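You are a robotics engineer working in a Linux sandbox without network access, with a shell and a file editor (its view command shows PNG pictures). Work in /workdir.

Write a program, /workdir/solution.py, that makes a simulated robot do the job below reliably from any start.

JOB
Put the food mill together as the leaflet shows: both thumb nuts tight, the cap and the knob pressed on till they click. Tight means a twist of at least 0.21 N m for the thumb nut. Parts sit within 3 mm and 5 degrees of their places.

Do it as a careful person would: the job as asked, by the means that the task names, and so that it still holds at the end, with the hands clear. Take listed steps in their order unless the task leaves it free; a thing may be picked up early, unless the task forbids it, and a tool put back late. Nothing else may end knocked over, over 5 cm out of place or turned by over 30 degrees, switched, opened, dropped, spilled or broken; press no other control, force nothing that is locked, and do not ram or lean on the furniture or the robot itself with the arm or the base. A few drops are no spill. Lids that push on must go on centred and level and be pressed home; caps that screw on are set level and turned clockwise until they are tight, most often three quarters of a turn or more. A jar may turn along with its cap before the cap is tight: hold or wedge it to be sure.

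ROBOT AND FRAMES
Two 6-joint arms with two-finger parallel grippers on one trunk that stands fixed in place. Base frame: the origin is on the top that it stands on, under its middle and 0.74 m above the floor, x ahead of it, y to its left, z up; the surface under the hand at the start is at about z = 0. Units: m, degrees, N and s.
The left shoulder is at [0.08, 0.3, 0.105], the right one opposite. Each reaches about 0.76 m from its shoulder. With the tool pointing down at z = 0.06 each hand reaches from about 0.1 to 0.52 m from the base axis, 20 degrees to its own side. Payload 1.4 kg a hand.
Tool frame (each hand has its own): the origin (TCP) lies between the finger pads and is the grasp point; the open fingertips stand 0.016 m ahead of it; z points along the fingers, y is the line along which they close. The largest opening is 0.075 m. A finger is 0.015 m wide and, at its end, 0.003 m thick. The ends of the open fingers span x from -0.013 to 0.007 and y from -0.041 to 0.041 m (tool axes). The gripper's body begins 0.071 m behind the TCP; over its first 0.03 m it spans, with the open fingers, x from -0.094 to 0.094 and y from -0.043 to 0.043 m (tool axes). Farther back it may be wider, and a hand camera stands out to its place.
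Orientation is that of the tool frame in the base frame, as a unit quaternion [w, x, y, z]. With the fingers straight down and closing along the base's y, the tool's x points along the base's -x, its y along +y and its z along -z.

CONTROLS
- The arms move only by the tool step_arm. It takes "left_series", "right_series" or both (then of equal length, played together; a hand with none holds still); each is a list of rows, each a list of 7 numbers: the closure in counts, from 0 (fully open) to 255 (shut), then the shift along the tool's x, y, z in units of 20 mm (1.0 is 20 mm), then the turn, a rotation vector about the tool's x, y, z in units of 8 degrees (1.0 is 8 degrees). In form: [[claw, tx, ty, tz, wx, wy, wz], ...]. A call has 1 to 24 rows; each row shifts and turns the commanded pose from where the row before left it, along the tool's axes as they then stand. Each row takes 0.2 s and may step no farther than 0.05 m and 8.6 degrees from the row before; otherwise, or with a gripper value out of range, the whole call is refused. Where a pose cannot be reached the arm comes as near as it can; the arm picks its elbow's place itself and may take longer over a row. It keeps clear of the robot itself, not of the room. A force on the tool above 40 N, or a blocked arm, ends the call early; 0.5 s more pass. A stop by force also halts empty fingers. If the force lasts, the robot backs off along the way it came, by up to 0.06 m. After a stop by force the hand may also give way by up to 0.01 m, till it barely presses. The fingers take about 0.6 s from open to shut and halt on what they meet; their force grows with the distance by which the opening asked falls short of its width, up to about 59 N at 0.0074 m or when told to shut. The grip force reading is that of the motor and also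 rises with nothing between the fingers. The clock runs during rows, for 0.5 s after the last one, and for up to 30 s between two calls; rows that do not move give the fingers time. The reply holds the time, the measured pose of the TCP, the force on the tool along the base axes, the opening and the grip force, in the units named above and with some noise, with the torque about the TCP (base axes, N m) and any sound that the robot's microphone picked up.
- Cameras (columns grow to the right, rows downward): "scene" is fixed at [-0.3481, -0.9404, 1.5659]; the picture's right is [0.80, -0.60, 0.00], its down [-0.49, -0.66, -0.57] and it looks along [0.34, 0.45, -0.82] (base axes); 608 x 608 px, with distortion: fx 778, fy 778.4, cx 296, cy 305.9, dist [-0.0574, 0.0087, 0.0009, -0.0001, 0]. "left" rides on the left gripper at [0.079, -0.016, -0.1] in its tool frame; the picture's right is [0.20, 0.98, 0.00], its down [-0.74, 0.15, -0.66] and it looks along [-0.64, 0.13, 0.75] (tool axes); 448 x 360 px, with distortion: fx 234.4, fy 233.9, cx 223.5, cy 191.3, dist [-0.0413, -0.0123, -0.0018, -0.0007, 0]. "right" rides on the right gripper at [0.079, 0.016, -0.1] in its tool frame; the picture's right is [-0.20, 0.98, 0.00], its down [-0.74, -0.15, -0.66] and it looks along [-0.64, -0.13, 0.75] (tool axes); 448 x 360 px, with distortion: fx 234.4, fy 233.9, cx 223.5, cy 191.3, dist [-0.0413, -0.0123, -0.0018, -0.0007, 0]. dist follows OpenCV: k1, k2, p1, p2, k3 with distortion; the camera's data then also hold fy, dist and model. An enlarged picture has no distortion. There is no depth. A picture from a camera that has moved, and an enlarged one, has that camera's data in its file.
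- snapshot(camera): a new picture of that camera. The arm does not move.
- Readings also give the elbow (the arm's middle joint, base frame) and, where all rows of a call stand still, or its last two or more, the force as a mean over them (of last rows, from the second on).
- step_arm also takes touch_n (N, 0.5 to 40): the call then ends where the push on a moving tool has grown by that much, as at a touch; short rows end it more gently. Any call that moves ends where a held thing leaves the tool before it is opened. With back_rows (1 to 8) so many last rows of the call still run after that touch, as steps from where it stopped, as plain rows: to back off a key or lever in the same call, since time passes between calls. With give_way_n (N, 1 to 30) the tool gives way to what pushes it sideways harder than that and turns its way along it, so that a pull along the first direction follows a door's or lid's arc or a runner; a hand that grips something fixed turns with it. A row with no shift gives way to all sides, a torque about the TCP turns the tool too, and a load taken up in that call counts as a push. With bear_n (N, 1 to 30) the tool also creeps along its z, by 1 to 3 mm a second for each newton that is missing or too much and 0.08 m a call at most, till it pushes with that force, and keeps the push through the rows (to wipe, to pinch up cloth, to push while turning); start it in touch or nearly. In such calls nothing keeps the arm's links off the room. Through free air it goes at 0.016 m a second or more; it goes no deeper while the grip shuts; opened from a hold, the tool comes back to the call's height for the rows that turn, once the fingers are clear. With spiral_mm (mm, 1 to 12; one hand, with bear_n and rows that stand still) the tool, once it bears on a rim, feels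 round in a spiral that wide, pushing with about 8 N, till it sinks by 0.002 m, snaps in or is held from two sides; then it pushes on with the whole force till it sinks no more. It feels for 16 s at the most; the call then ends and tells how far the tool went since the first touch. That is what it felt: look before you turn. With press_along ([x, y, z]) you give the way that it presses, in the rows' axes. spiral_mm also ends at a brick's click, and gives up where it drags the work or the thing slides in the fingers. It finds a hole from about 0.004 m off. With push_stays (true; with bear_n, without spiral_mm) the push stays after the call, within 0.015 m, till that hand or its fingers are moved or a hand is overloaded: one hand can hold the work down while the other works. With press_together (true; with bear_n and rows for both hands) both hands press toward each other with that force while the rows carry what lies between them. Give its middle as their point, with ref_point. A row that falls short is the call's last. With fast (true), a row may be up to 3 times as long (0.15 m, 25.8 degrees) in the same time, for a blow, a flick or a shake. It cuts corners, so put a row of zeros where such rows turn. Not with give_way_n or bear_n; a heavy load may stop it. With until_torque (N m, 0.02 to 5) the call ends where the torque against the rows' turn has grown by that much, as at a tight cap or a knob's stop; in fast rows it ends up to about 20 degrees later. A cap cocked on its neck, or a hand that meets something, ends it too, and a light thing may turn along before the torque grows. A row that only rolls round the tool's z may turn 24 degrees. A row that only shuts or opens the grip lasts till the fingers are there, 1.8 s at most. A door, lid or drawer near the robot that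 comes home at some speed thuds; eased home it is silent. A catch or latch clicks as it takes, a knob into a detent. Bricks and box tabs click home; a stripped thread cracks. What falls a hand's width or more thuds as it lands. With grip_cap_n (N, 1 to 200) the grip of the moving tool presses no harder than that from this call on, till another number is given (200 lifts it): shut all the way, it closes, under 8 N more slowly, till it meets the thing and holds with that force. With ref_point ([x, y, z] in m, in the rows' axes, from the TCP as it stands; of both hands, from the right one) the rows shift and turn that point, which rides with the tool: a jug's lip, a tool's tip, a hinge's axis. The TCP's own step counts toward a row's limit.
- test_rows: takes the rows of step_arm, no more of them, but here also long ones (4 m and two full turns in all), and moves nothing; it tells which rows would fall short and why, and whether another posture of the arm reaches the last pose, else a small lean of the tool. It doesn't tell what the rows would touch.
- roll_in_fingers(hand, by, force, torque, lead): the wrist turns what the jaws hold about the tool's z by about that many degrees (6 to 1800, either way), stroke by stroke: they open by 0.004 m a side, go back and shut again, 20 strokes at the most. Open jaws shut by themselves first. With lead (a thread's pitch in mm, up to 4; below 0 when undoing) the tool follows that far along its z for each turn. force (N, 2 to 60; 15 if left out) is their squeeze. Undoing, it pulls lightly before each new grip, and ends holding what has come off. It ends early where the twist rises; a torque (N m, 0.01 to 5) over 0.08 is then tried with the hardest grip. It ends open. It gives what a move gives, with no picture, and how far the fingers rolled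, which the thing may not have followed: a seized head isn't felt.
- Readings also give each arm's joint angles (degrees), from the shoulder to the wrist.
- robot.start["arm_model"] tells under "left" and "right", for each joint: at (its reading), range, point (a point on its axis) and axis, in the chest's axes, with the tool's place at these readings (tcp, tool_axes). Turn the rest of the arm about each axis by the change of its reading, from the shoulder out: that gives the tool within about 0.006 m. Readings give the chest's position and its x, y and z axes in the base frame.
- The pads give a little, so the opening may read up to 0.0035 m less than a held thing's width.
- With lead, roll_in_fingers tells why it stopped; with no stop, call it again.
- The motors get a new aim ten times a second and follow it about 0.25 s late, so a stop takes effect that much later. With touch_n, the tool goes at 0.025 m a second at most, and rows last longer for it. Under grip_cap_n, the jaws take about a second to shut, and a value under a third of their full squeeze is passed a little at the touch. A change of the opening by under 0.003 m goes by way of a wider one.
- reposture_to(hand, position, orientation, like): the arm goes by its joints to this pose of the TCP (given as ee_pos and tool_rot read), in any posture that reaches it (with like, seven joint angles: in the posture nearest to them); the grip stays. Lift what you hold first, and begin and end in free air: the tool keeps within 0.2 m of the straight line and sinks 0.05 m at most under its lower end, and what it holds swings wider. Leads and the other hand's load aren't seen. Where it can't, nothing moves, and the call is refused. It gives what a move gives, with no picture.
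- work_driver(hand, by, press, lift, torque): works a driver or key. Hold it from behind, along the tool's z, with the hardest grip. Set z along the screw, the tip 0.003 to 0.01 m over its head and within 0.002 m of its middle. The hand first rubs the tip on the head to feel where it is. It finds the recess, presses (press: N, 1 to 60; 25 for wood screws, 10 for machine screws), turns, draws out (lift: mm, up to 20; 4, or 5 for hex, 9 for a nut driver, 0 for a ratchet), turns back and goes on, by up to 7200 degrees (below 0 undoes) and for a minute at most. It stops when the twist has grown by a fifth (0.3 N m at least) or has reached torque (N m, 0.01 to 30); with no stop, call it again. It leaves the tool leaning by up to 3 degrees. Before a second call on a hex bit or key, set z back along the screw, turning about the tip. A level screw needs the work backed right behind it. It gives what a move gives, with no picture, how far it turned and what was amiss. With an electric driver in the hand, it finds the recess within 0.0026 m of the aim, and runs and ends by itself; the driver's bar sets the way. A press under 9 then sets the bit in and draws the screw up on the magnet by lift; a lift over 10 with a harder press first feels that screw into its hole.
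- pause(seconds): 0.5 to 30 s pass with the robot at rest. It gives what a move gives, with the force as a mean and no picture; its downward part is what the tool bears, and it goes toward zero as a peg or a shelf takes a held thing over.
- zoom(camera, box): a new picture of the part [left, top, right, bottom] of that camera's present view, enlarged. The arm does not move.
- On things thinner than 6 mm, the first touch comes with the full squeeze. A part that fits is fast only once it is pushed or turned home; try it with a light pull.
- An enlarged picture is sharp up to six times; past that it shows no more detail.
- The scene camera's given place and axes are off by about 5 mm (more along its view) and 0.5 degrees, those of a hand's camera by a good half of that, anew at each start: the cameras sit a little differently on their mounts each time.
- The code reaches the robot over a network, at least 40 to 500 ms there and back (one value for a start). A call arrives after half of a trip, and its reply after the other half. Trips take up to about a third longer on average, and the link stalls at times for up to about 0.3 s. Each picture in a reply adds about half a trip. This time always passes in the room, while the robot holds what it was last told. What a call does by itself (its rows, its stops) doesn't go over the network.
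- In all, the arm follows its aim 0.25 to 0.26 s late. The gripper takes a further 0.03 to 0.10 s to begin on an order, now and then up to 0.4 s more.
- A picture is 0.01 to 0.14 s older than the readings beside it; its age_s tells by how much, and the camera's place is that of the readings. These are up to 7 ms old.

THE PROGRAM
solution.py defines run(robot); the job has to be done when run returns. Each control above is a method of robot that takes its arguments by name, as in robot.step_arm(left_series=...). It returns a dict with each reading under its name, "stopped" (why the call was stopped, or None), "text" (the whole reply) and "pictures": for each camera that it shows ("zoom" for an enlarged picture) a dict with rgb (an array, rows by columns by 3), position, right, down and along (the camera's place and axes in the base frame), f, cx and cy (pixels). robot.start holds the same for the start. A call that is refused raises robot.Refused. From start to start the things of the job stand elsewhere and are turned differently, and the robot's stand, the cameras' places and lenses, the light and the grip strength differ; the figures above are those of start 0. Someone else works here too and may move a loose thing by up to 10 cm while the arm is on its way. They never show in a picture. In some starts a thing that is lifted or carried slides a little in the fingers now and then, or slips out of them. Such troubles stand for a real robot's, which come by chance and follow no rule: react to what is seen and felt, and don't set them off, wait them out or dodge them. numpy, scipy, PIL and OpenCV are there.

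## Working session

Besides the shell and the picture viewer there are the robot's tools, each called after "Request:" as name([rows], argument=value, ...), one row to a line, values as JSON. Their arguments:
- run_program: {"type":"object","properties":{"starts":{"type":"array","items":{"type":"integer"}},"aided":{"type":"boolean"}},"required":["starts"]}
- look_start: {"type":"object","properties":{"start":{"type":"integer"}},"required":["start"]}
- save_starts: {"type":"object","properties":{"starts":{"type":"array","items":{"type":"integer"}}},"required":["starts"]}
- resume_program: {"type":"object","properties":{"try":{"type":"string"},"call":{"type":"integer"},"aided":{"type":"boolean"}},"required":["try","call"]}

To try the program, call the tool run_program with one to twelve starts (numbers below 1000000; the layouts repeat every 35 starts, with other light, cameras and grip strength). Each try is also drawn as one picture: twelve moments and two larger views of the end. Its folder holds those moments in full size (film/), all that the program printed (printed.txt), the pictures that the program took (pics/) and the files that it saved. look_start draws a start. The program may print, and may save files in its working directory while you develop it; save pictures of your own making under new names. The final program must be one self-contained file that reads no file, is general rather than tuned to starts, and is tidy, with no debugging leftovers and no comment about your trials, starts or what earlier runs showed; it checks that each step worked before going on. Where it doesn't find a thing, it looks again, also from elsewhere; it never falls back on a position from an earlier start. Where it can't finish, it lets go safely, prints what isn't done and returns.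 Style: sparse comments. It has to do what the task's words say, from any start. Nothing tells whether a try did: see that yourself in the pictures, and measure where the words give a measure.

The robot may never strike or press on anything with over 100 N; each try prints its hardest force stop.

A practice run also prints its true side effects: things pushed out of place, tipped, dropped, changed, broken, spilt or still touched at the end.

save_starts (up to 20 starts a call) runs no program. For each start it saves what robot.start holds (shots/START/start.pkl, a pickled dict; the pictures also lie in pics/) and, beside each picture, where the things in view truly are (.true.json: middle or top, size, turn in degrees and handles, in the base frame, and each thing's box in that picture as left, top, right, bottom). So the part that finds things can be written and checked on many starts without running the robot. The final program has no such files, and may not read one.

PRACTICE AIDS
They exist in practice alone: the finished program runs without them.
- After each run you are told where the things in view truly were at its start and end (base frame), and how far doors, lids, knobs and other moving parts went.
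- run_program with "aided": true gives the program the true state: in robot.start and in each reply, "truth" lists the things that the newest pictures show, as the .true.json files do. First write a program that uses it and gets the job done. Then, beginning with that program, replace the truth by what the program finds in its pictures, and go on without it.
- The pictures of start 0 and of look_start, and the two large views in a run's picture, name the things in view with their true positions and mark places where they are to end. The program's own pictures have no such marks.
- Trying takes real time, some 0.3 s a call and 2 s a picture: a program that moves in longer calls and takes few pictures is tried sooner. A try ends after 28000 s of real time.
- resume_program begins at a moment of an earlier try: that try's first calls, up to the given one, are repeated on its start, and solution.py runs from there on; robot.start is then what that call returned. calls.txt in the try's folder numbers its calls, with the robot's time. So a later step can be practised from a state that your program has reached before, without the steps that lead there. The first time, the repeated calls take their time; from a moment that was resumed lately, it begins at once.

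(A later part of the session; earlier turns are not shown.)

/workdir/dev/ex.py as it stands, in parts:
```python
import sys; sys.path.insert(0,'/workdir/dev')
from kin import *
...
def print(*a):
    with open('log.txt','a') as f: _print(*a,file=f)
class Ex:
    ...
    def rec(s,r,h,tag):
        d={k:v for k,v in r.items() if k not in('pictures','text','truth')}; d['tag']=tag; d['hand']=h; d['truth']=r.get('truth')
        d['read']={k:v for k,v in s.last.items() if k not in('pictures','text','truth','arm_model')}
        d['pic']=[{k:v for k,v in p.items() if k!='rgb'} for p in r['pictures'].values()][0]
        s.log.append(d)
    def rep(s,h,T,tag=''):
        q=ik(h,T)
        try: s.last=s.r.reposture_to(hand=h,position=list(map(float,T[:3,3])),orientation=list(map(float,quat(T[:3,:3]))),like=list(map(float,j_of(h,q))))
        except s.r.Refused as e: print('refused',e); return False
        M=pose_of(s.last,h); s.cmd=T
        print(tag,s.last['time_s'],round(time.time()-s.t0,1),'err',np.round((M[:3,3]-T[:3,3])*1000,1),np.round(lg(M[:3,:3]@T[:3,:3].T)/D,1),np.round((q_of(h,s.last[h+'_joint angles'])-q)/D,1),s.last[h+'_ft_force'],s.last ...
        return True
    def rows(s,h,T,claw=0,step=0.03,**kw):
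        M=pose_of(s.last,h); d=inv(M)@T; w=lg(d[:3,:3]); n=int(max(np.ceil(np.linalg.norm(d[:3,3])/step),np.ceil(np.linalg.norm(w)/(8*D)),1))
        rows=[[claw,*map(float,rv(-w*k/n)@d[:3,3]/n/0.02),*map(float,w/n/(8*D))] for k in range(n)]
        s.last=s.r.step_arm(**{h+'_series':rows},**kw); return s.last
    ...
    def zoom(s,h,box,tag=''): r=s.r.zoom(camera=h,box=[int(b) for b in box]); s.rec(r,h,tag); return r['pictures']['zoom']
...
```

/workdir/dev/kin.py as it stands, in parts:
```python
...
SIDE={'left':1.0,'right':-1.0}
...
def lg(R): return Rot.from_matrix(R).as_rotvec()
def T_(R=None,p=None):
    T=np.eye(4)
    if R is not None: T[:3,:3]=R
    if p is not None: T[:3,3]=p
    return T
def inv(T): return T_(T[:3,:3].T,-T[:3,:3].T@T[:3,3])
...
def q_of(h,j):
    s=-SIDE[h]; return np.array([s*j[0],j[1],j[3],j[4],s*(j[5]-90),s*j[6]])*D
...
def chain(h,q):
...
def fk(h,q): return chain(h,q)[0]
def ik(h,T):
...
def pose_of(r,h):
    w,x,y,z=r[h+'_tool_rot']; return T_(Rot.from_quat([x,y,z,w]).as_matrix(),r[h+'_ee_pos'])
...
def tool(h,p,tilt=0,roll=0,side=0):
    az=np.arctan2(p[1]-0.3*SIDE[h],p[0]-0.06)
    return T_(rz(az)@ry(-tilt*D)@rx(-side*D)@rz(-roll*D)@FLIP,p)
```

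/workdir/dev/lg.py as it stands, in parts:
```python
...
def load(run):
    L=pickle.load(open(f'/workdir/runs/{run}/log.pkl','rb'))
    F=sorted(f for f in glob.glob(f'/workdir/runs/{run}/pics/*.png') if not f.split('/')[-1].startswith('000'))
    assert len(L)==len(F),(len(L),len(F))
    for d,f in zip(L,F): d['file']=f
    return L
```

View /tmp/m1.png

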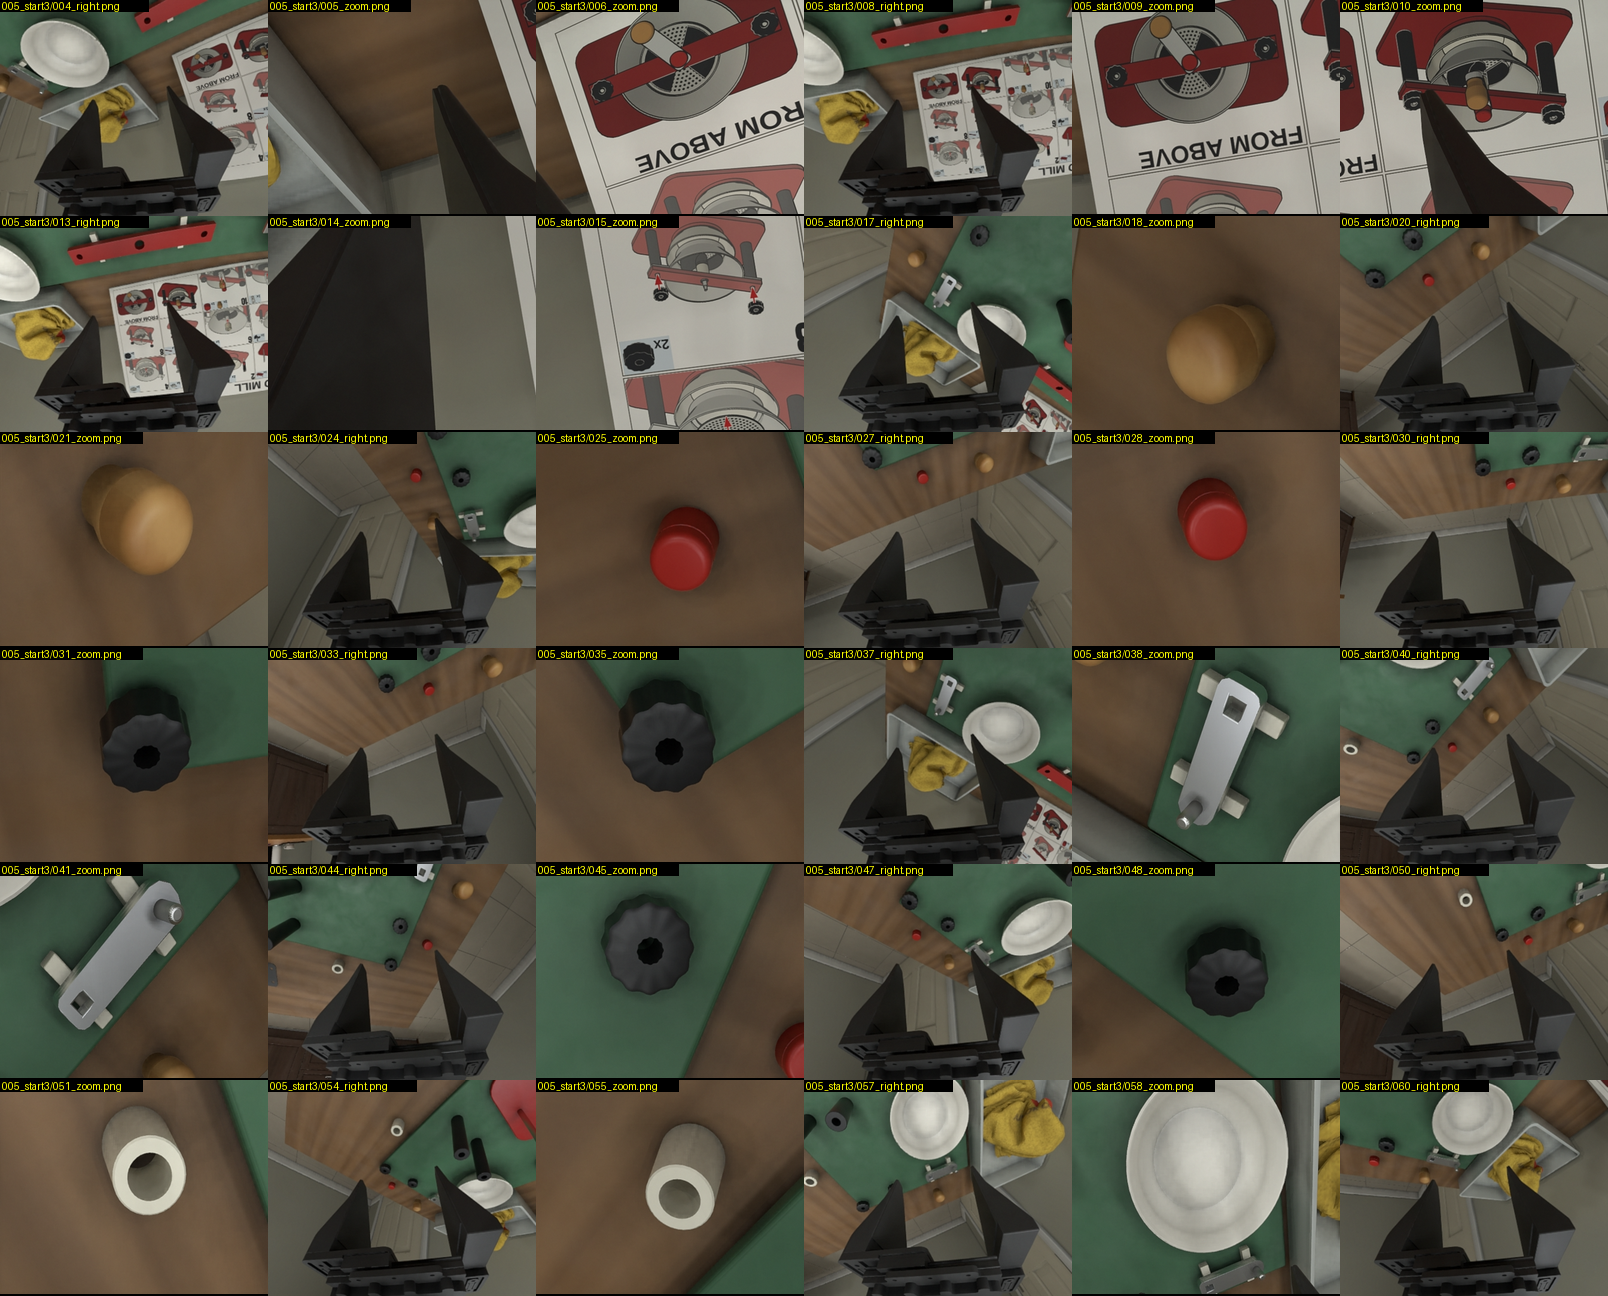

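View /tmp/m2.png

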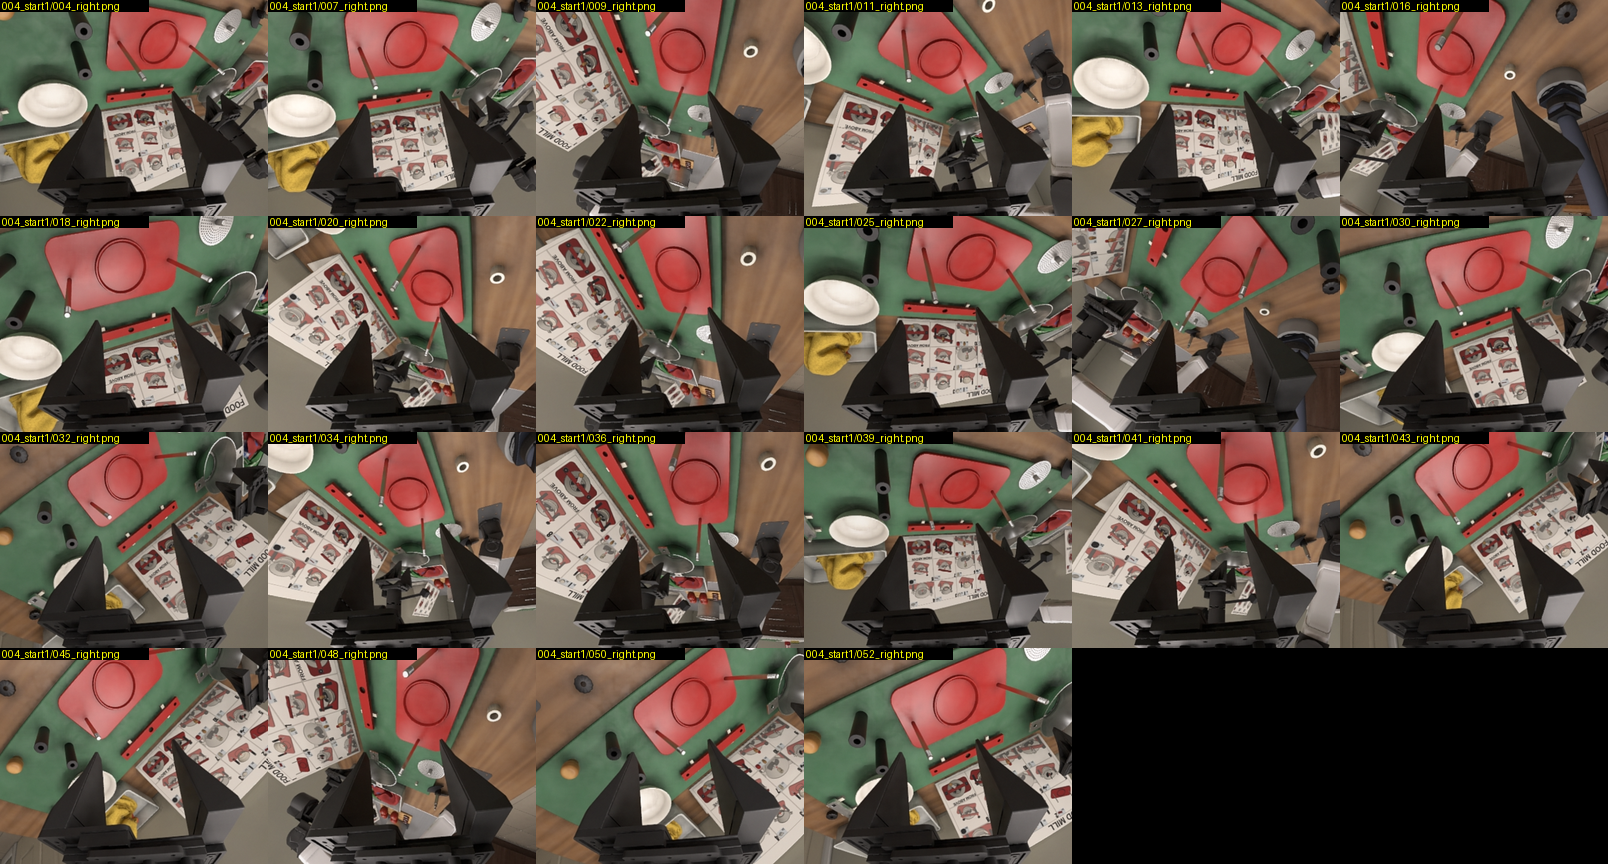

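```bash
cd /workdir; cat > solution.py <<'EOF'
import sys; sys.path.insert(0,'/workdir/dev')
from ex import *
def run(robot):
    e=Ex(robot); L=[]; rng=np.random.default_rng(1)
    for h in SIDE:
        M=pose_of(e.last,h); p=M[:3,3]
        e.rows(h,T_(M[:3,:3],p+[0,0,0.02]))
        e.rows(h,tool(h,p+[-0.01,0,0.11],18))
    T={'left':tool('left',[0.33,0.15,0.2],25,30),'right':tool('right',[0.257,-0.36,0.21],20)}
    cmd={}
    for h in SIDE: e.rep(h,T[h]); cmd[h]=ik(h,T[h])
    q0=dict(cmd)
    def row(h,a,b):
        d=inv(fk(h,a))@fk(h,b); return [0,*map(float,d[:3,3]/0.02),*map(float,lg(d[:3,:3])/(8*D))]
    def rec(r,tag): L.append(dict(tag=tag,cmd={h:cmd[h].copy() for h in SIDE},r={k:v for k,v in r.items() if k not in('pictures','truth')}))
    rec(e.last,'start')
    for k in range(90):
        S={}
        for h in SIDE:
            n=cmd[h]+rng.normal(0,0.9 if k<50 else 0.35,6)*D; n=q0[h]+0.85*(n-q0[h]); S[h+'_series']=[row(h,cmd[h],n)]; cmd[h]=n
        rec(robot.step_arm(**S),'move')
        if k%5==0: rec(robot.pause(seconds=0.5),'p.5')
        if k%15==0: rec(robot.pause(seconds=5),'p5')
    r=robot.zoom(camera='right',box=[250,40,350,120]); print({k:v for k,v in r['pictures']['zoom'].items() if k!='rgb'}); print(r['text'])
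    r=robot.snapshot(camera='right'); print({k:v for k,v in r['pictures']['right'].items() if k!='rgb'})
    pickle.dump(L,open('fr.pkl','wb'))
EOF
```

```text
(no output)
```

Request:
run_program(starts=[3,4])

```text
start 3: the program ran to its end; ended at 136 s after 122 calls; force stops 0; side effects: none; picture: runs/007_start3/film.png
truly, at the start (base frame, m): catch bowl middle [0.392, -0.507, 0.039], turned -90.0 degrees; spacer tube middle [0.272, -0.447, 0.064], turned -90.0 degrees; spacer tube middle [0.207, -0.447, 0.064], turned -90.0 degrees; mill hopper middle [0.38, 0.023, 0.046], turned -90.0 degrees; sieve disc middle [0.19, -0.065, 0.028], turned -16.0 degrees; mill paddle middle [0.127, 0.095, 0.045], turned 93.0 degrees; thrust bush middle [0.135, -0.536, 0.014], turned -92.0 degrees; mill bridge middle [0.412, -0.262, 0.031], turned -90.0 degrees; mill crank middle [0.393, -0.637, 0.042], turned 0.0 degrees; thumb nut middle [0.178, -0.647, 0.025], turned 160.0 degrees; thumb nut middle [0.267, -0.636, 0.025], turned 82.0 degrees; spindle cap middle [0.244, -0.718, 0.009], turned 168.0 degrees; crank knob middle [0.369, -0.726, 0.021], turned 151.0 degrees; blue tea towel middle [0.407, 0.294, 0.019]; red napkin middle [0.353, 0.262, 0.035]; linen basket middle [0.427, 0.273, 0.033], turned 0.0 degrees
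truly, at the end (base frame, m): catch bowl middle [0.392, -0.507, 0.039], turned -90.0 degrees; spacer tube middle [0.272, -0.447, 0.064], turned -90.0 degrees; spacer tube middle [0.207, -0.447, 0.064], turned -90.0 degrees; mill hopper middle [0.38, 0.023, 0.046], turned -90.0 degrees; sieve disc middle [0.19, -0.065, 0.028], turned -16.0 degrees; mill paddle middle [0.127, 0.095, 0.045], turned 93.0 degrees; thrust bush middle [0.135, -0.536, 0.014], turned -92.0 degrees; mill bridge middle [0.412, -0.262, 0.031], turned -90.0 degrees; mill crank middle [0.393, -0.637, 0.042], turned 0.0 degrees; thumb nut middle [0.178, -0.647, 0.025], turned 160.0 degrees; thumb nut middle [0.267, -0.636, 0.025], turned 82.0 degrees; spindle cap middle [0.244, -0.718, 0.009], turned 168.0 degrees; crank knob middle [0.369, -0.726, 0.021], turned 151.0 degrees; red napkin middle [0.353, 0.262, 0.035]; mill foot middle [0.257, -0.262, 0.085], turned -90.0 degrees; mill board middle [0.322, -0.262, 0.016], turned -90.0 degrees

start 4: the program ran to its end; ended at 181 s after 122 calls; force stops 0; side effects: none; picture: runs/007_start4/film.png
truly, at the start (base frame, m): catch bowl middle [0.392, -0.507, 0.039], turned -90.0 degrees; spacer tube middle [0.272, -0.447, 0.064], turned -90.0 degrees; spacer tube middle [0.207, -0.447, 0.064], turned -90.0 degrees; mill hopper middle [0.38, 0.023, 0.046], turned -90.0 degrees; sieve disc middle [0.232, -0.057, 0.028], turned -90.0 degrees; mill paddle middle [0.185, 0.11, 0.059], turned 6.0 degrees; thrust bush middle [0.252, -0.517, 0.03], turned 168.0 degrees; mill bridge middle [0.412, -0.262, 0.031], turned -90.0 degrees; mill crank middle [0.393, -0.637, 0.042], turned 0.0 degrees; thumb nut middle [0.41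, -0.717, 0.009], turned 124.0 degrees; thumb nut middle [0.153, -0.498, 0.012], turned -19.0 degrees; spindle cap middle [0.122, -0.626, 0.009], turned -148.0 degrees; crank knob middle [0.217, -0.572, 0.037], turned 55.0 degrees; blue tea towel middle [0.407, 0.294, 0.019]; red napkin middle [0.353, 0.262, 0.035]; linen basket middle [0.427, 0.273, 0.033], turned 0.0 degrees
truly, at the end (base frame, m): catch bowl middle [0.392, -0.507, 0.039], turned -90.0 degrees; spacer tube middle [0.272, -0.447, 0.064], turned -90.0 degrees; spacer tube middle [0.207, -0.447, 0.064], turned -90.0 degrees; mill hopper middle [0.38, 0.023, 0.046], turned -90.0 degrees; sieve disc middle [0.232, -0.057, 0.028], turned -90.0 degrees; thrust bush middle [0.252, -0.517, 0.03], turned 168.0 degrees; mill bridge middle [0.412, -0.262, 0.031], turned -90.0 degrees; mill crank middle [0.393, -0.637, 0.042], turned 0.0 degrees; thumb nut middle [0.41, -0.717, 0.009], turned 124.0 degrees; thumb nut middle [0.153, -0.498, 0.012], turned -19.0 degrees; spindle cap middle [0.122, -0.626, 0.009], turned -148.0 degrees; crank knob middle [0.217, -0.572, 0.037], turned 55.0 degrees; red napkin middle [0.353, 0.262, 0.035]; mill foot middle [0.257, -0.262, 0.085], turned -90.0 degrees; linen basket middle [0.427, 0.273, 0.033], turned 0.0 degrees; blue tea towel middle [0.407, 0.294, 0.019]
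```

```bash
cd /workdir; cat runs/007_start3/log.txt | cut -c1-1500; cat > /tmp/fr.py <<'EOF'
import sys; sys.path.insert(0,'/workdir/dev')
from kin import *
import pickle
import matplotlib; matplotlib.use('Agg')
import matplotlib.pyplot as plt
fig,ax=plt.subplots(4,6,figsize=(20,12))
i=0
for run in ('007_start3','007_start4'):
    L=pickle.load(open(f'runs/{run}/fr.pkl','rb'))
    for h in SIDE:
        c=np.array([d['cmd'][h] for d in L])/D; q=np.array([ik(h,pose_of(d['r'],h)) for d in L])/D; qj=np.array([q_of(h,d['r'][h+'_joint angles']) for d in L])/D
        tag=np.array([d['tag'] for d in L])
        print(run,h,(q-qj).mean(0).round(2),(q-qj).std(0).round(2))
        for j in range(6):
            x=c[1:,j]-qj[:-1,j]; y=qj[1:,j]-qj[:-1,j]
            for t,col in (('move','b'),('p.5','r'),('p5','g')):
                m=tag[1:]==t; ax[i,j].plot(x[m],y[m],col+'.')
            ax[i,j].grid()
        i+=1
plt.tight_layout(); plt.savefig('/tmp/fr.png',dpi=75)
EOF
python3 /tmp/fr.py
```

```text
 5.5 6.4 err [ 0.4 -2.1 -0.3] [-0.5  0.9  0.3] [ 0.2  0.8 -0.8  0.5  0.8 -0.5] [2.7, -1.9, 2.7] None
 6.7 8.7 err [-0.2  0.8  0.2] [ 0.3  0.6 -0.3] [ 0.1  0.5 -0.6  0.7  0.1  0.5] [2.3, 0.8, 2.4] None
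{'position': array([ 0.1571, -0.3159,  0.278 ]), 'right': array([0.4625, 0.8846, 0.0592]), 'down': array([ 0.393 , -0.2644,  0.8807]), 'along': array([ 0.7947, -0.3841, -0.4699]), 'f': 982.8, 'cx': -107.5, 'cy': 658.5, 'age_s': 0.036}
4.19 times; it has an f, cx and cy of its own
{'position': array([ 0.157 , -0.3159,  0.278 ]), 'right': array([0.4624, 0.8847, 0.0593]), 'down': array([ 0.393 , -0.2645,  0.8807]), 'along': array([ 0.7948, -0.384 , -0.4699]), 'f': 234.4, 'cx': 223.5, 'cy': 191.3, 'fy': 233.9, 'dist': array([-0.0413, -0.0123, -0.0018, -0.0007,  0.    ]), 'model': 'radial', 'age_s': 0.015}Traceback (most recent call last):
  File "/tmp/fr.py", line 4, in <module>
    import matplotlib; matplotlib.use('Agg')
    ^^^^^^^^^^^^^^^^^
ModuleNotFoundError: No module named 'matplotlib'
```

```bash
cd /workdir; cat > dev/plot.py <<'EOF'
import numpy as np, cv2
def panel(series,title='',size=(320,240),line=False):
    w,h=size; im=np.full((h,w,3),255,np.uint8); X=np.concatenate([np.ravel(s[0]) for s in series]); Y=np.concatenate([np.ravel(s[1]) for s in series])
    x0,x1,y0,y1=X.min(),X.max()+1e-9,Y.min(),Y.max()+1e-9
    fx=lambda x:(8+(x-x0)/(x1-x0)*(w-16)); fy=lambda y:(h-14-(y-y0)/(y1-y0)*(h-30))
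    def ticks(a,b):
        s=10**np.floor(np.log10((b-a)/2)); s*=1 if (b-a)/s<9 else 2 if (b-a)/s<16 else 5
        return np.arange(np.ceil(a/s)*s,b,s)
    for t in ticks(x0,x1): cv2.line(im,(int(fx(t)),14),(int(fx(t)),h-12),(215,215,215) if abs(t)>1e-9 else (120,120,120)); cv2.putText(im,f'{t:.3g}',(int(fx(t))-8,h-2),0,0.3,(0,0,0))
    for t in ticks(y0,y1): cv2.line(im,(0,int(fy(t))),(w,int(fy(t))),(215,215,215) if abs(t)>1e-9 else (120,120,120)); cv2.putText(im,f'{t:.3g}',(0,int(fy(t))),0,0.3,(0,0,0))
    C=[(200,0,0),(0,0,220),(0,150,0),(0,140,220),(180,0,180),(120,120,0)]
    for k,s in enumerate(series):
        P=np.c_[fx(np.ravel(s[0])),fy(np.ravel(s[1]))].astype(int)
        if line: cv2.polylines(im,[P],False,C[k%6])
        for p in P: cv2.circle(im,tuple(map(int,p)),1 if line else 2,C[k%6],-1)
    cv2.putText(im,title,(30,10),0,0.4,(0,0,0)); return im
def grid(ims,cols,out):
    ims=list(ims); ims+=[np.zeros_like(ims[0])]*(-len(ims)%cols)
    cv2.imwrite(out,np.vstack([np.hstack(ims[i:i+cols]) for i in range(0,len(ims),cols)]))
EOF
cat > /tmp/fr.py <<'EOF'
import sys; sys.path.insert(0,'/workdir/dev')
from kin import *
from plot import *
import pickle
P=[]
for run in ('007_start3','007_start4'):
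    L=pickle.load(open(f'runs/{run}/fr.pkl','rb'))
    for h in SIDE:
        c=np.array([d['cmd'][h] for d in L])/D; q=np.array([ik(h,pose_of(d['r'],h)) for d in L])/D; qj=np.array([q_of(h,d['r'][h+'_joint angles']) for d in L])/D
        tag=np.array([d['tag'] for d in L])
        print(run,h,(q-qj).mean(0).round(2),(q-qj).std(0).round(2))
        for j in range(6):
            x=c[1:,j]-qj[:-1,j]; y=qj[1:,j]-qj[:-1,j]
            P.append(panel([(x[tag[1:]==t],y[tag[1:]==t]) for t in ('move','p.5','p5')],f'{run} {h} J{j+1}',(270,220)))
grid(P,6,'/tmp/fr.png')
EOF
python3 /tmp/fr.py
```

```text
007_start3 left [ 0.   -0.   -0.01  0.01  0.01  0.01] [0.05 0.06 0.07 0.06 0.06 0.06]
007_start3 right [-0.01 -0.   -0.01  0.   -0.02 -0.02] [0.06 0.05 0.05 0.05 0.07 0.07]
007_start4 left [ 0.01  0.01 -0.01  0.01  0.01  0.  ] [0.05 0.05 0.07 0.06 0.07 0.06]
007_start4 right [ 0.01  0.   -0.    0.    0.01  0.01] [0.07 0.06 0.06 0.05 0.07 0.08]
```

View /tmp/fr.png

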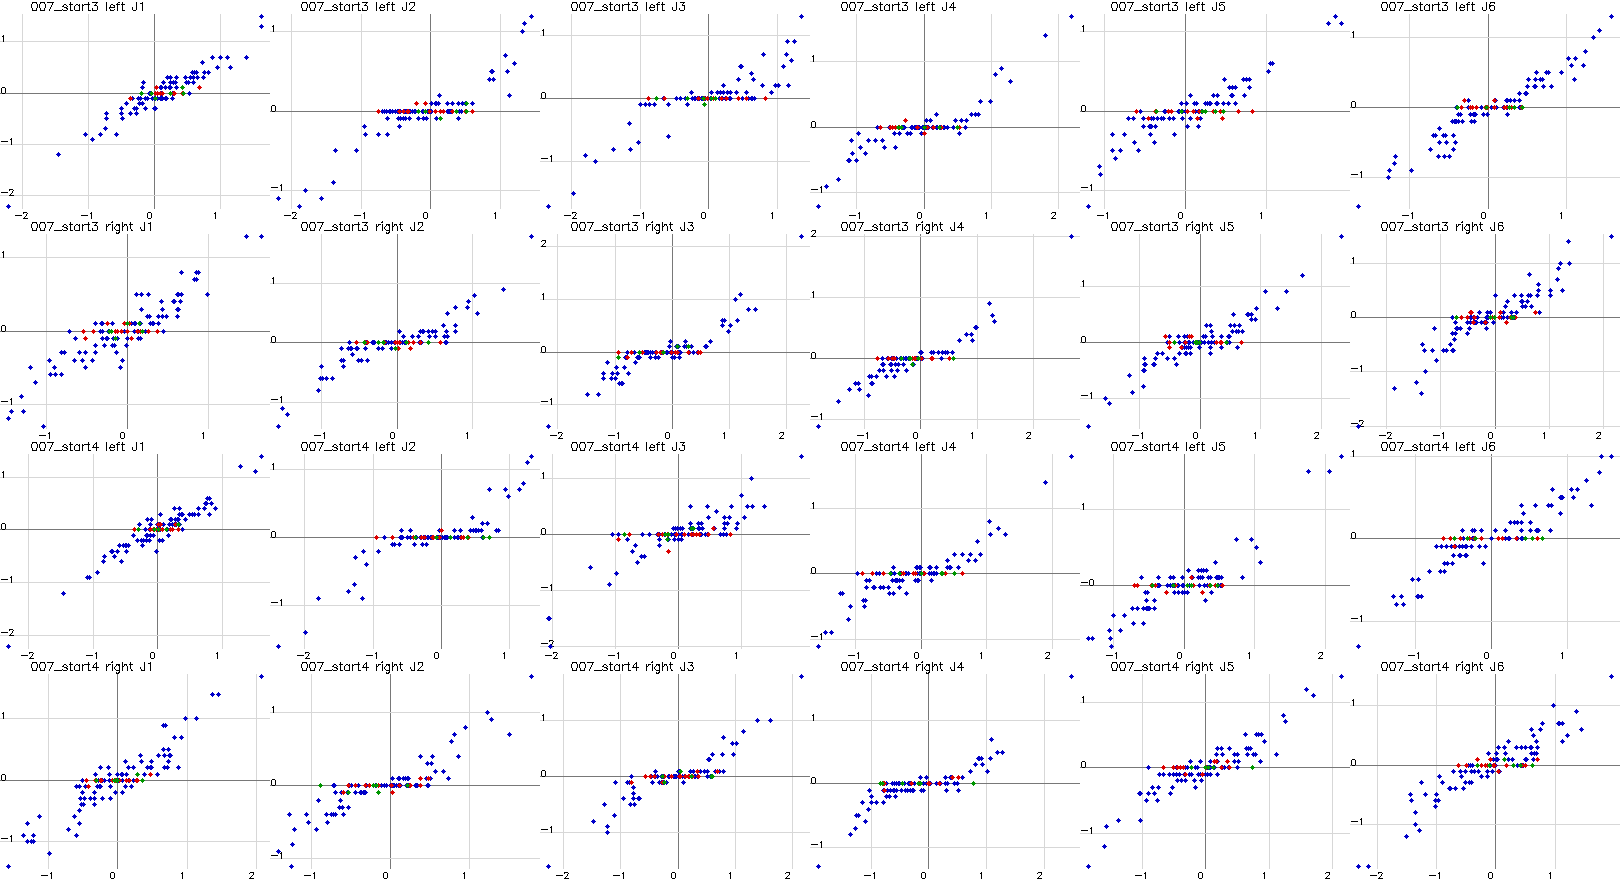

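```bash
cd /workdir; cat > /tmp/fr.py <<'EOF'
import sys; sys.path.insert(0,'/workdir/dev')
from kin import *
from plot import *
import pickle
np.set_printoptions(precision=2,suppress=True,linewidth=170)
P=[]
for run in ('007_start3',):
    L=pickle.load(open(f'runs/{run}/fr.pkl','rb'))
    print(L[5]['r']['text'])
    for h in SIDE:
        c=np.array([d['cmd'][h] for d in L])/D; q=np.array([ik(h,pose_of(d['r'],h)) for d in L])/D; qj=np.array([q_of(h,d['r'][h+'_joint angles']) for d in L])/D
        tag=np.array([d['tag'] for d in L]); tau=[]
        for d,a in zip(L,qj):
            T,Pj,A=chain(h,a*D); J=np.c_[np.cross(A,T[:3,3]-Pj),A]; tau.append(J@np.r_[d['r'][h+'_ft_force'],d['r'][h+'_moment']])
        tau=np.array(tau)
        for j in range(6):
            P.append(panel([((c-qj)[tag==t,j],tau[tag==t,j]) for t in ('move','p.5','p5')],f'{run} {h} J{j+1}',(270,220)))
        for j in range(6):
            m=np.flatnonzero(tag=='move')[45:85]; P.append(panel([(m,c[m,j]),(m,qj[m,j])],f'J{j+1}',(270,220),True))
grid(P,6,'/tmp/fr.png')
EOF
python3 /tmp/fr.py
```

```text
time_s: 15.9
left_ee_pos: [0.3242, 0.1369, 0.2011]
left_tool_rot: [0.222, 0.499, 0.837, -0.008]
left_ft_force: [0.6, 0.3, -1.5]
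left_moment: [0.01, 0.0, 0.0]
left_gripper_width: 0.075
left_grasp_force: 0.1
left_joint angles: [36.0, -4.8, 0.0, 93.3, 65.7, 91.4, -25.9]
left_elbow: [0.0578, 0.3019, 0.3691]
right_ee_pos: [0.252, -0.3582, 0.2096]
right_tool_rot: [0.163, 0.151, 0.975, -0.03]
right_ft_force: [-1.2, -0.8, -1.8]
right_moment: [0.02, -0.09, 0.06]
right_gripper_width: 0.0751
right_grasp_force: 0.0
right_joint angles: [-16.3, -19.7, 0.0, 100.7, 79.9, 91.0, 1.1]
right_elbow: [-0.0065, -0.2813, 0.3536]
left joints allow a turn about the tool's z of: [90.0, -150.0]
right joints allow a turn about the tool's z of: [130.0, -130.0]
chest position: [0.0003, 0.0001, 0.105]
chest axes: [[1.0, 0.0, 0.0], [0.0, 1.0, 0.0], [0.0, 0.0, 1.0]]
```

View /tmp/fr.png

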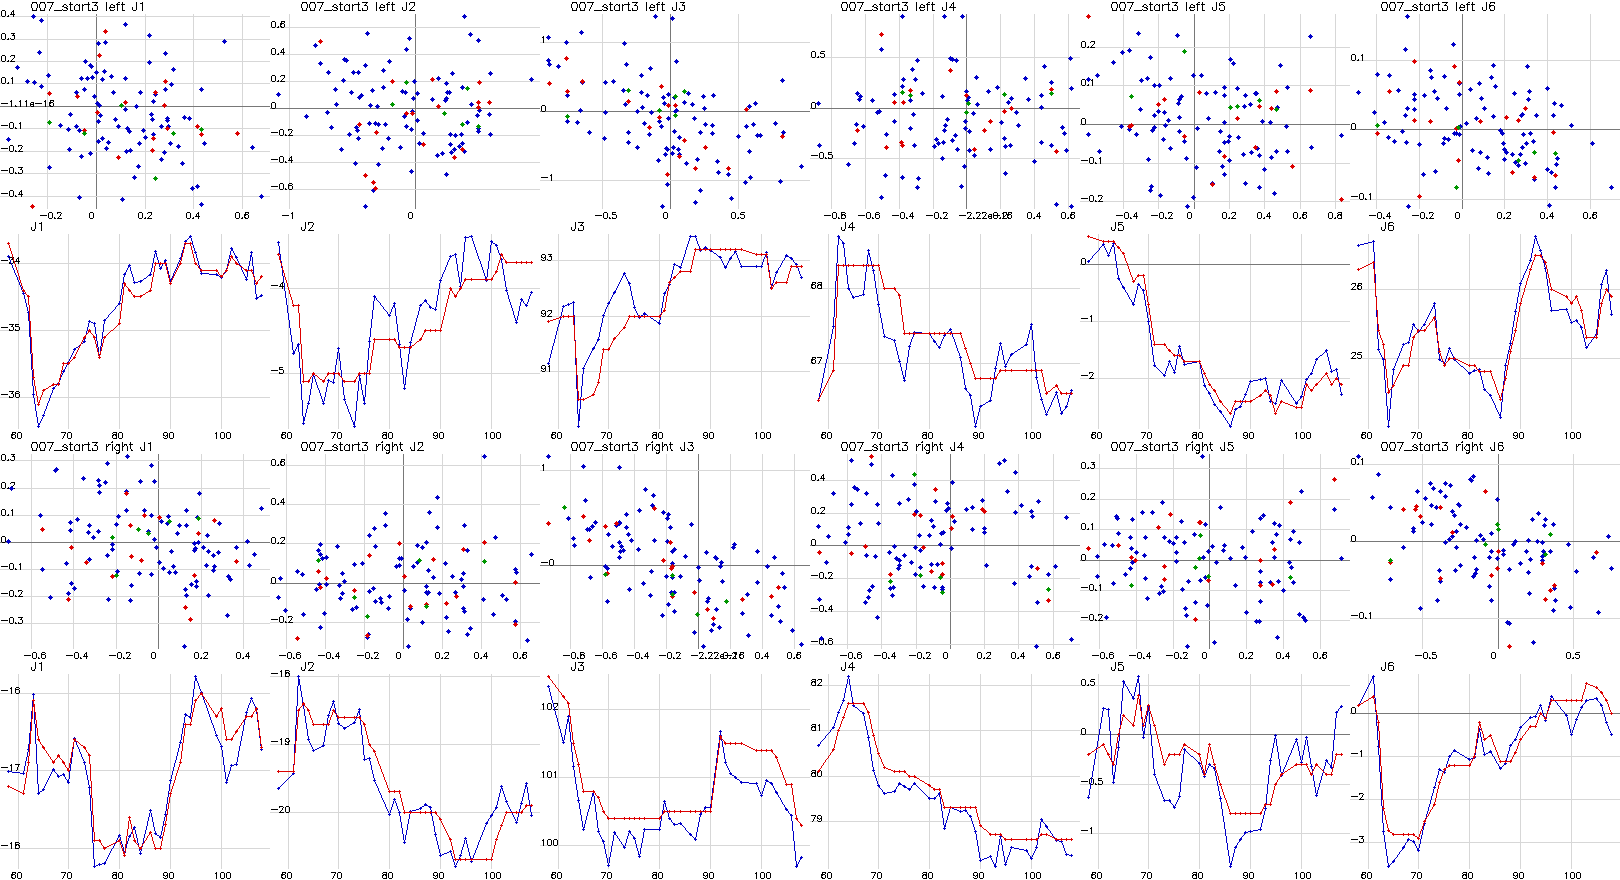

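```bash
cd /workdir; cat > solution.py <<'EOF'
import sys; sys.path.insert(0,'/workdir/dev')
from ex import *
B=np.array([0.3,0.5,0.55,0.55,0.45,0.4])*D
def qread(r,h): return 0.3*ik(h,pose_of(r,h))+0.7*q_of(h,r[h+'_joint angles'])
def run(robot):
    e=Ex(robot); L=[]; rng=np.random.default_rng(1)
    for h in SIDE:
        M=pose_of(e.last,h); p=M[:3,3]
        e.rows(h,T_(M[:3,:3],p+[0,0,0.02]))
        e.rows(h,tool(h,p+[-0.01,0,0.11],18))
    T={'left':tool('left',[0.36,0.1,0.2],28,30),'right':tool('right',[0.257,-0.36,0.21],20)}
    cmd={}
    for h in SIDE: e.rep(h,T[h]); cmd[h]=ik(h,T[h])
    q0=dict(cmd)
    def row(h,a,b):
        d=inv(fk(h,a))@fk(h,b); return [0,*map(float,d[:3,3]/0.02),*map(float,lg(d[:3,:3])/(8*D))]
    def go(paths):
        S={}
        for h in SIDE:
            P=[cmd[h]]+list(paths[h]); S[h+'_series']=[row(h,a,b) for a,b in zip(P,P[1:])]; cmd[h]=P[-1]
        e.last=robot.step_arm(**S)
    def lin(h,q,n): return [cmd[h]+(q-cmd[h])*(k+1)/n for k in range(n)]
    for trial in range(24):
        st=trial%4; goal={h:q0[h]+rng.normal(0,0.8,6)*D for h in SIDE}
        for it in range(6):
            paths={}
            for h in SIDE:
                q=qread(e.last,h); er=goal[h]-q; lag=cmd[h]-q
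                if it:
                    er=ik(h,T_(fk(h,q)[:3,:3],pose_of(e.last,h)[:3,3])); q=er; er=goal[h]-q; lag=cmd[h]-q
                if st==0: paths[h]=lin(h,cmd[h]+er if it else goal[h],2)
                elif st in(1,2):
                    s=np.sign(er); n=q+er+s*np.maximum(s*lag,0.8*B); n=np.where(abs(er)<0.05*D,cmd[h],n); paths[h]=lin(h,n,1 if st==1 else 4)
                else:
                    c=cmd[h]+er if it else goal[h]
                    paths[h]=[c+a*B for a in (1.6,-1.5,1.35,-1.2,1.05,-0.9,0.7,0)]
            go(paths)
            L.append(dict(trial=trial,st=st,it=it,goal=goal,cmd={h:cmd[h].copy() for h in SIDE},r={k:v for k,v in e.last.items() if k not in('pictures','truth')}))
    pickle.dump(L,open('fr.pkl','wb'))
EOF
cat > /tmp/fr.py <<'EOF'
import sys; sys.path.insert(0,'/workdir/dev')
from kin import *
import pickle,glob
np.set_printoptions(precision=2,suppress=True,linewidth=170)
E={}
for f in glob.glob(f'runs/{sys.argv[1]}_*/fr.pkl'):
    for d in pickle.load(open(f,'rb')):
        for h in SIDE:
            M=pose_of(d['r'],h); G=fk(h,d['goal'][h]); E.setdefault((d['st'],d['it']),[]).append(np.r_[(M[:3,3]-G[:3,3])*1000,(q_of(h,d['r'][h+'_joint angles'])-d['goal'][h])/D])
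for k in sorted(E):
    e=np.array(E[k]); l=np.hypot(e[:,0],e[:,1]); print(k,np.sqrt((e**2).mean(0)),np.percentile(l,[25,50,75,95]))
EOF
```

```text
(no output)
```

Request:
run_program(starts=[3,4])

```text
start 3: the program ran to its end; ended at 207 s after 150 calls; force stops 0; side effects: none; picture: runs/008_start3/film.png
truly, at the start (base frame, m): catch bowl middle [0.392, -0.507, 0.039], turned -90.0 degrees; spacer tube middle [0.272, -0.447, 0.064], turned -90.0 degrees; spacer tube middle [0.207, -0.447, 0.064], turned -90.0 degrees; mill hopper middle [0.38, 0.023, 0.046], turned -90.0 degrees; sieve disc middle [0.19, -0.065, 0.028], turned -16.0 degrees; mill paddle middle [0.127, 0.095, 0.045], turned 93.0 degrees; thrust bush middle [0.135, -0.536, 0.014], turned -92.0 degrees; mill bridge middle [0.412, -0.262, 0.031], turned -90.0 degrees; mill crank middle [0.393, -0.637, 0.042], turned 0.0 degrees; thumb nut middle [0.178, -0.647, 0.025], turned 160.0 degrees; thumb nut middle [0.267, -0.636, 0.025], turned 82.0 degrees; spindle cap middle [0.244, -0.718, 0.009], turned 168.0 degrees; crank knob middle [0.369, -0.726, 0.021], turned 151.0 degrees; blue tea towel middle [0.407, 0.294, 0.019]; red napkin middle [0.353, 0.262, 0.035]; linen basket middle [0.427, 0.273, 0.033], turned 0.0 degrees
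truly, at the end (base frame, m): catch bowl middle [0.392, -0.507, 0.039], turned -90.0 degrees; spacer tube middle [0.272, -0.447, 0.064], turned -90.0 degrees; spacer tube middle [0.207, -0.447, 0.064], turned -90.0 degrees; mill hopper middle [0.38, 0.023, 0.046], turned -90.0 degrees; sieve disc middle [0.19, -0.065, 0.028], turned -16.0 degrees; mill paddle middle [0.127, 0.095, 0.045], turned 93.0 degrees; thrust bush middle [0.135, -0.536, 0.014], turned -92.0 degrees; mill bridge middle [0.412, -0.262, 0.031], turned -90.0 degrees; mill crank middle [0.393, -0.637, 0.042], turned 0.0 degrees; thumb nut middle [0.178, -0.647, 0.025], turned 160.0 degrees; thumb nut middle [0.267, -0.636, 0.025], turned 82.0 degrees; spindle cap middle [0.244, -0.718, 0.009], turned 168.0 degrees; crank knob middle [0.369, -0.726, 0.021], turned 151.0 degrees; mill foot middle [0.257, -0.262, 0.085], turned -90.0 degrees; mill board middle [0.322, -0.262, 0.016], turned -90.0 degrees; red napkin middle [0.353, 0.262, 0.035]

start 4: the program ran to its end; ended at 261 s after 150 calls; force stops 0; side effects: none; picture: runs/008_start4/film.png
truly, at the start (base frame, m): catch bowl middle [0.392, -0.507, 0.039], turned -90.0 degrees; spacer tube middle [0.272, -0.447, 0.064], turned -90.0 degrees; spacer tube middle [0.207, -0.447, 0.064], turned -90.0 degrees; mill hopper middle [0.38, 0.023, 0.046], turned -90.0 degrees; sieve disc middle [0.232, -0.057, 0.028], turned -90.0 degrees; mill paddle middle [0.185, 0.11, 0.059], turned 6.0 degrees; thrust bush middle [0.252, -0.517, 0.03], turned 168.0 degrees; mill bridge middle [0.412, -0.262, 0.031], turned -90.0 degrees; mill crank middle [0.393, -0.637, 0.042], turned 0.0 degrees; thumb nut middle [0.41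, -0.717, 0.009], turned 124.0 degrees; thumb nut middle [0.153, -0.498, 0.012], turned -19.0 degrees; spindle cap middle [0.122, -0.626, 0.009], turned -148.0 degrees; crank knob middle [0.217, -0.572, 0.037], turned 55.0 degrees; blue tea towel middle [0.407, 0.294, 0.019]; red napkin middle [0.353, 0.262, 0.035]; linen basket middle [0.427, 0.273, 0.033], turned 0.0 degrees
truly, at the end (base frame, m): catch bowl middle [0.392, -0.507, 0.039], turned -90.0 degrees; spacer tube middle [0.272, -0.447, 0.064], turned -90.0 degrees; spacer tube middle [0.207, -0.447, 0.064], turned -90.0 degrees; mill hopper middle [0.38, 0.023, 0.046], turned -90.0 degrees; sieve disc middle [0.232, -0.057, 0.028], turned -90.0 degrees; thrust bush middle [0.252, -0.517, 0.03], turned 168.0 degrees; mill bridge middle [0.412, -0.262, 0.031], turned -90.0 degrees; mill crank middle [0.393, -0.637, 0.042], turned 0.0 degrees; thumb nut middle [0.41, -0.717, 0.009], turned 124.0 degrees; thumb nut middle [0.153, -0.498, 0.012], turned -19.0 degrees; spindle cap middle [0.122, -0.626, 0.009], turned -148.0 degrees; crank knob middle [0.217, -0.572, 0.037], turned 55.0 degrees; mill foot middle [0.257, -0.262, 0.085], turned -90.0 degrees; red napkin middle [0.353, 0.262, 0.035]; mill board middle [0.322, -0.262, 0.016], turned -90.0 degrees; linen basket middle [0.427, 0.273, 0.033], turned 0.0 degrees
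```

```bash
cd /workdir; python3 /tmp/fr.py 008
```

```text
(0, 0) [2.67 2.06 2.58 0.34 0.51 0.54 0.61 0.4  0.44] [1.57 2.86 4.07 5.69]
(0, 1) [0.7  0.58 1.47 0.13 0.26 0.23 0.19 0.19 0.14] [0.55 0.84 1.13 1.37]
(0, 2) [0.99 0.5  1.01 0.13 0.18 0.22 0.21 0.16 0.15] [0.39 0.58 1.07 2.27]
(0, 3) [1.06 0.69 1.19 0.15 0.19 0.24 0.23 0.18 0.11] [0.62 0.83 1.44 2.37]
(0, 4) [0.99 0.79 1.16 0.11 0.19 0.26 0.22 0.16 0.14] [0.62 0.8  1.32 2.42]
(0, 5) [0.9  0.68 1.37 0.09 0.18 0.19 0.19 0.15 0.13] [0.63 0.93 1.27 1.86]
(1, 0) [1.38 0.89 1.99 0.19 0.33 0.42 0.29 0.16 0.25] [1.   1.35 1.76 2.54]
(1, 1) [0.75 0.51 1.76 0.15 0.17 0.33 0.21 0.18 0.2 ] [0.43 0.69 1.09 1.58]
(1, 2) [0.74 0.66 1.21 0.16 0.17 0.25 0.21 0.17 0.15] [0.48 0.67 1.09 1.81]
(1, 3) [0.9  0.91 1.75 0.21 0.13 0.37 0.16 0.15 0.14] [0.69 0.97 1.51 2.43]
(1, 4) [0.66 0.82 1.06 0.19 0.18 0.22 0.15 0.19 0.23] [0.49 0.93 1.17 1.64]
(1, 5) [0.7  0.84 0.97 0.19 0.14 0.24 0.15 0.18 0.23] [0.44 0.94 1.21 2.11]
(2, 0) [1.17 1.18 1.42 0.31 0.29 0.3  0.3  0.23 0.23] [0.93 1.47 1.87 2.67]
(2, 1) [0.8  0.92 1.55 0.24 0.22 0.29 0.22 0.18 0.22] [0.71 0.94 1.38 2.28]
(2, 2) [0.89 1.03 1.28 0.19 0.18 0.29 0.23 0.18 0.26] [0.73 1.11 1.61 2.24]
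(2, 3) [0.94 0.86 1.17 0.21 0.2  0.31 0.19 0.14 0.17] [0.87 1.08 1.52 1.92]
(2, 4) [0.82 1.18 1.36 0.24 0.22 0.26 0.15 0.15 0.22] [0.76 1.01 1.31 2.35]
(2, 5) [0.83 1.07 1.05 0.29 0.2  0.27 0.2  0.16 0.22] [0.75 0.94 1.55 2.47]
(3, 0) [1.11 0.92 1.09 0.28 0.2  0.31 0.32 0.15 0.29] [0.71 1.11 1.76 2.52]
(3, 1) [0.7  0.84 1.12 0.22 0.14 0.25 0.21 0.14 0.22] [0.5  0.8  1.21 1.85]
(3, 2) [1.02 0.79 1.39 0.2  0.16 0.3  0.25 0.13 0.23] [0.68 1.06 1.45 2.3 ]
(3, 3) [0.79 1.12 1.44 0.21 0.19 0.37 0.24 0.18 0.24] [0.95 1.14 1.59 1.98]
(3, 4) [0.93 0.79 1.2  0.17 0.17 0.36 0.27 0.15 0.18] [0.81 0.98 1.19 2.04]
(3, 5) [0.84 0.92 1.47 0.22 0.14 0.35 0.21 0.17 0.24] [0.49 1.03 1.46 2.1 ]
```

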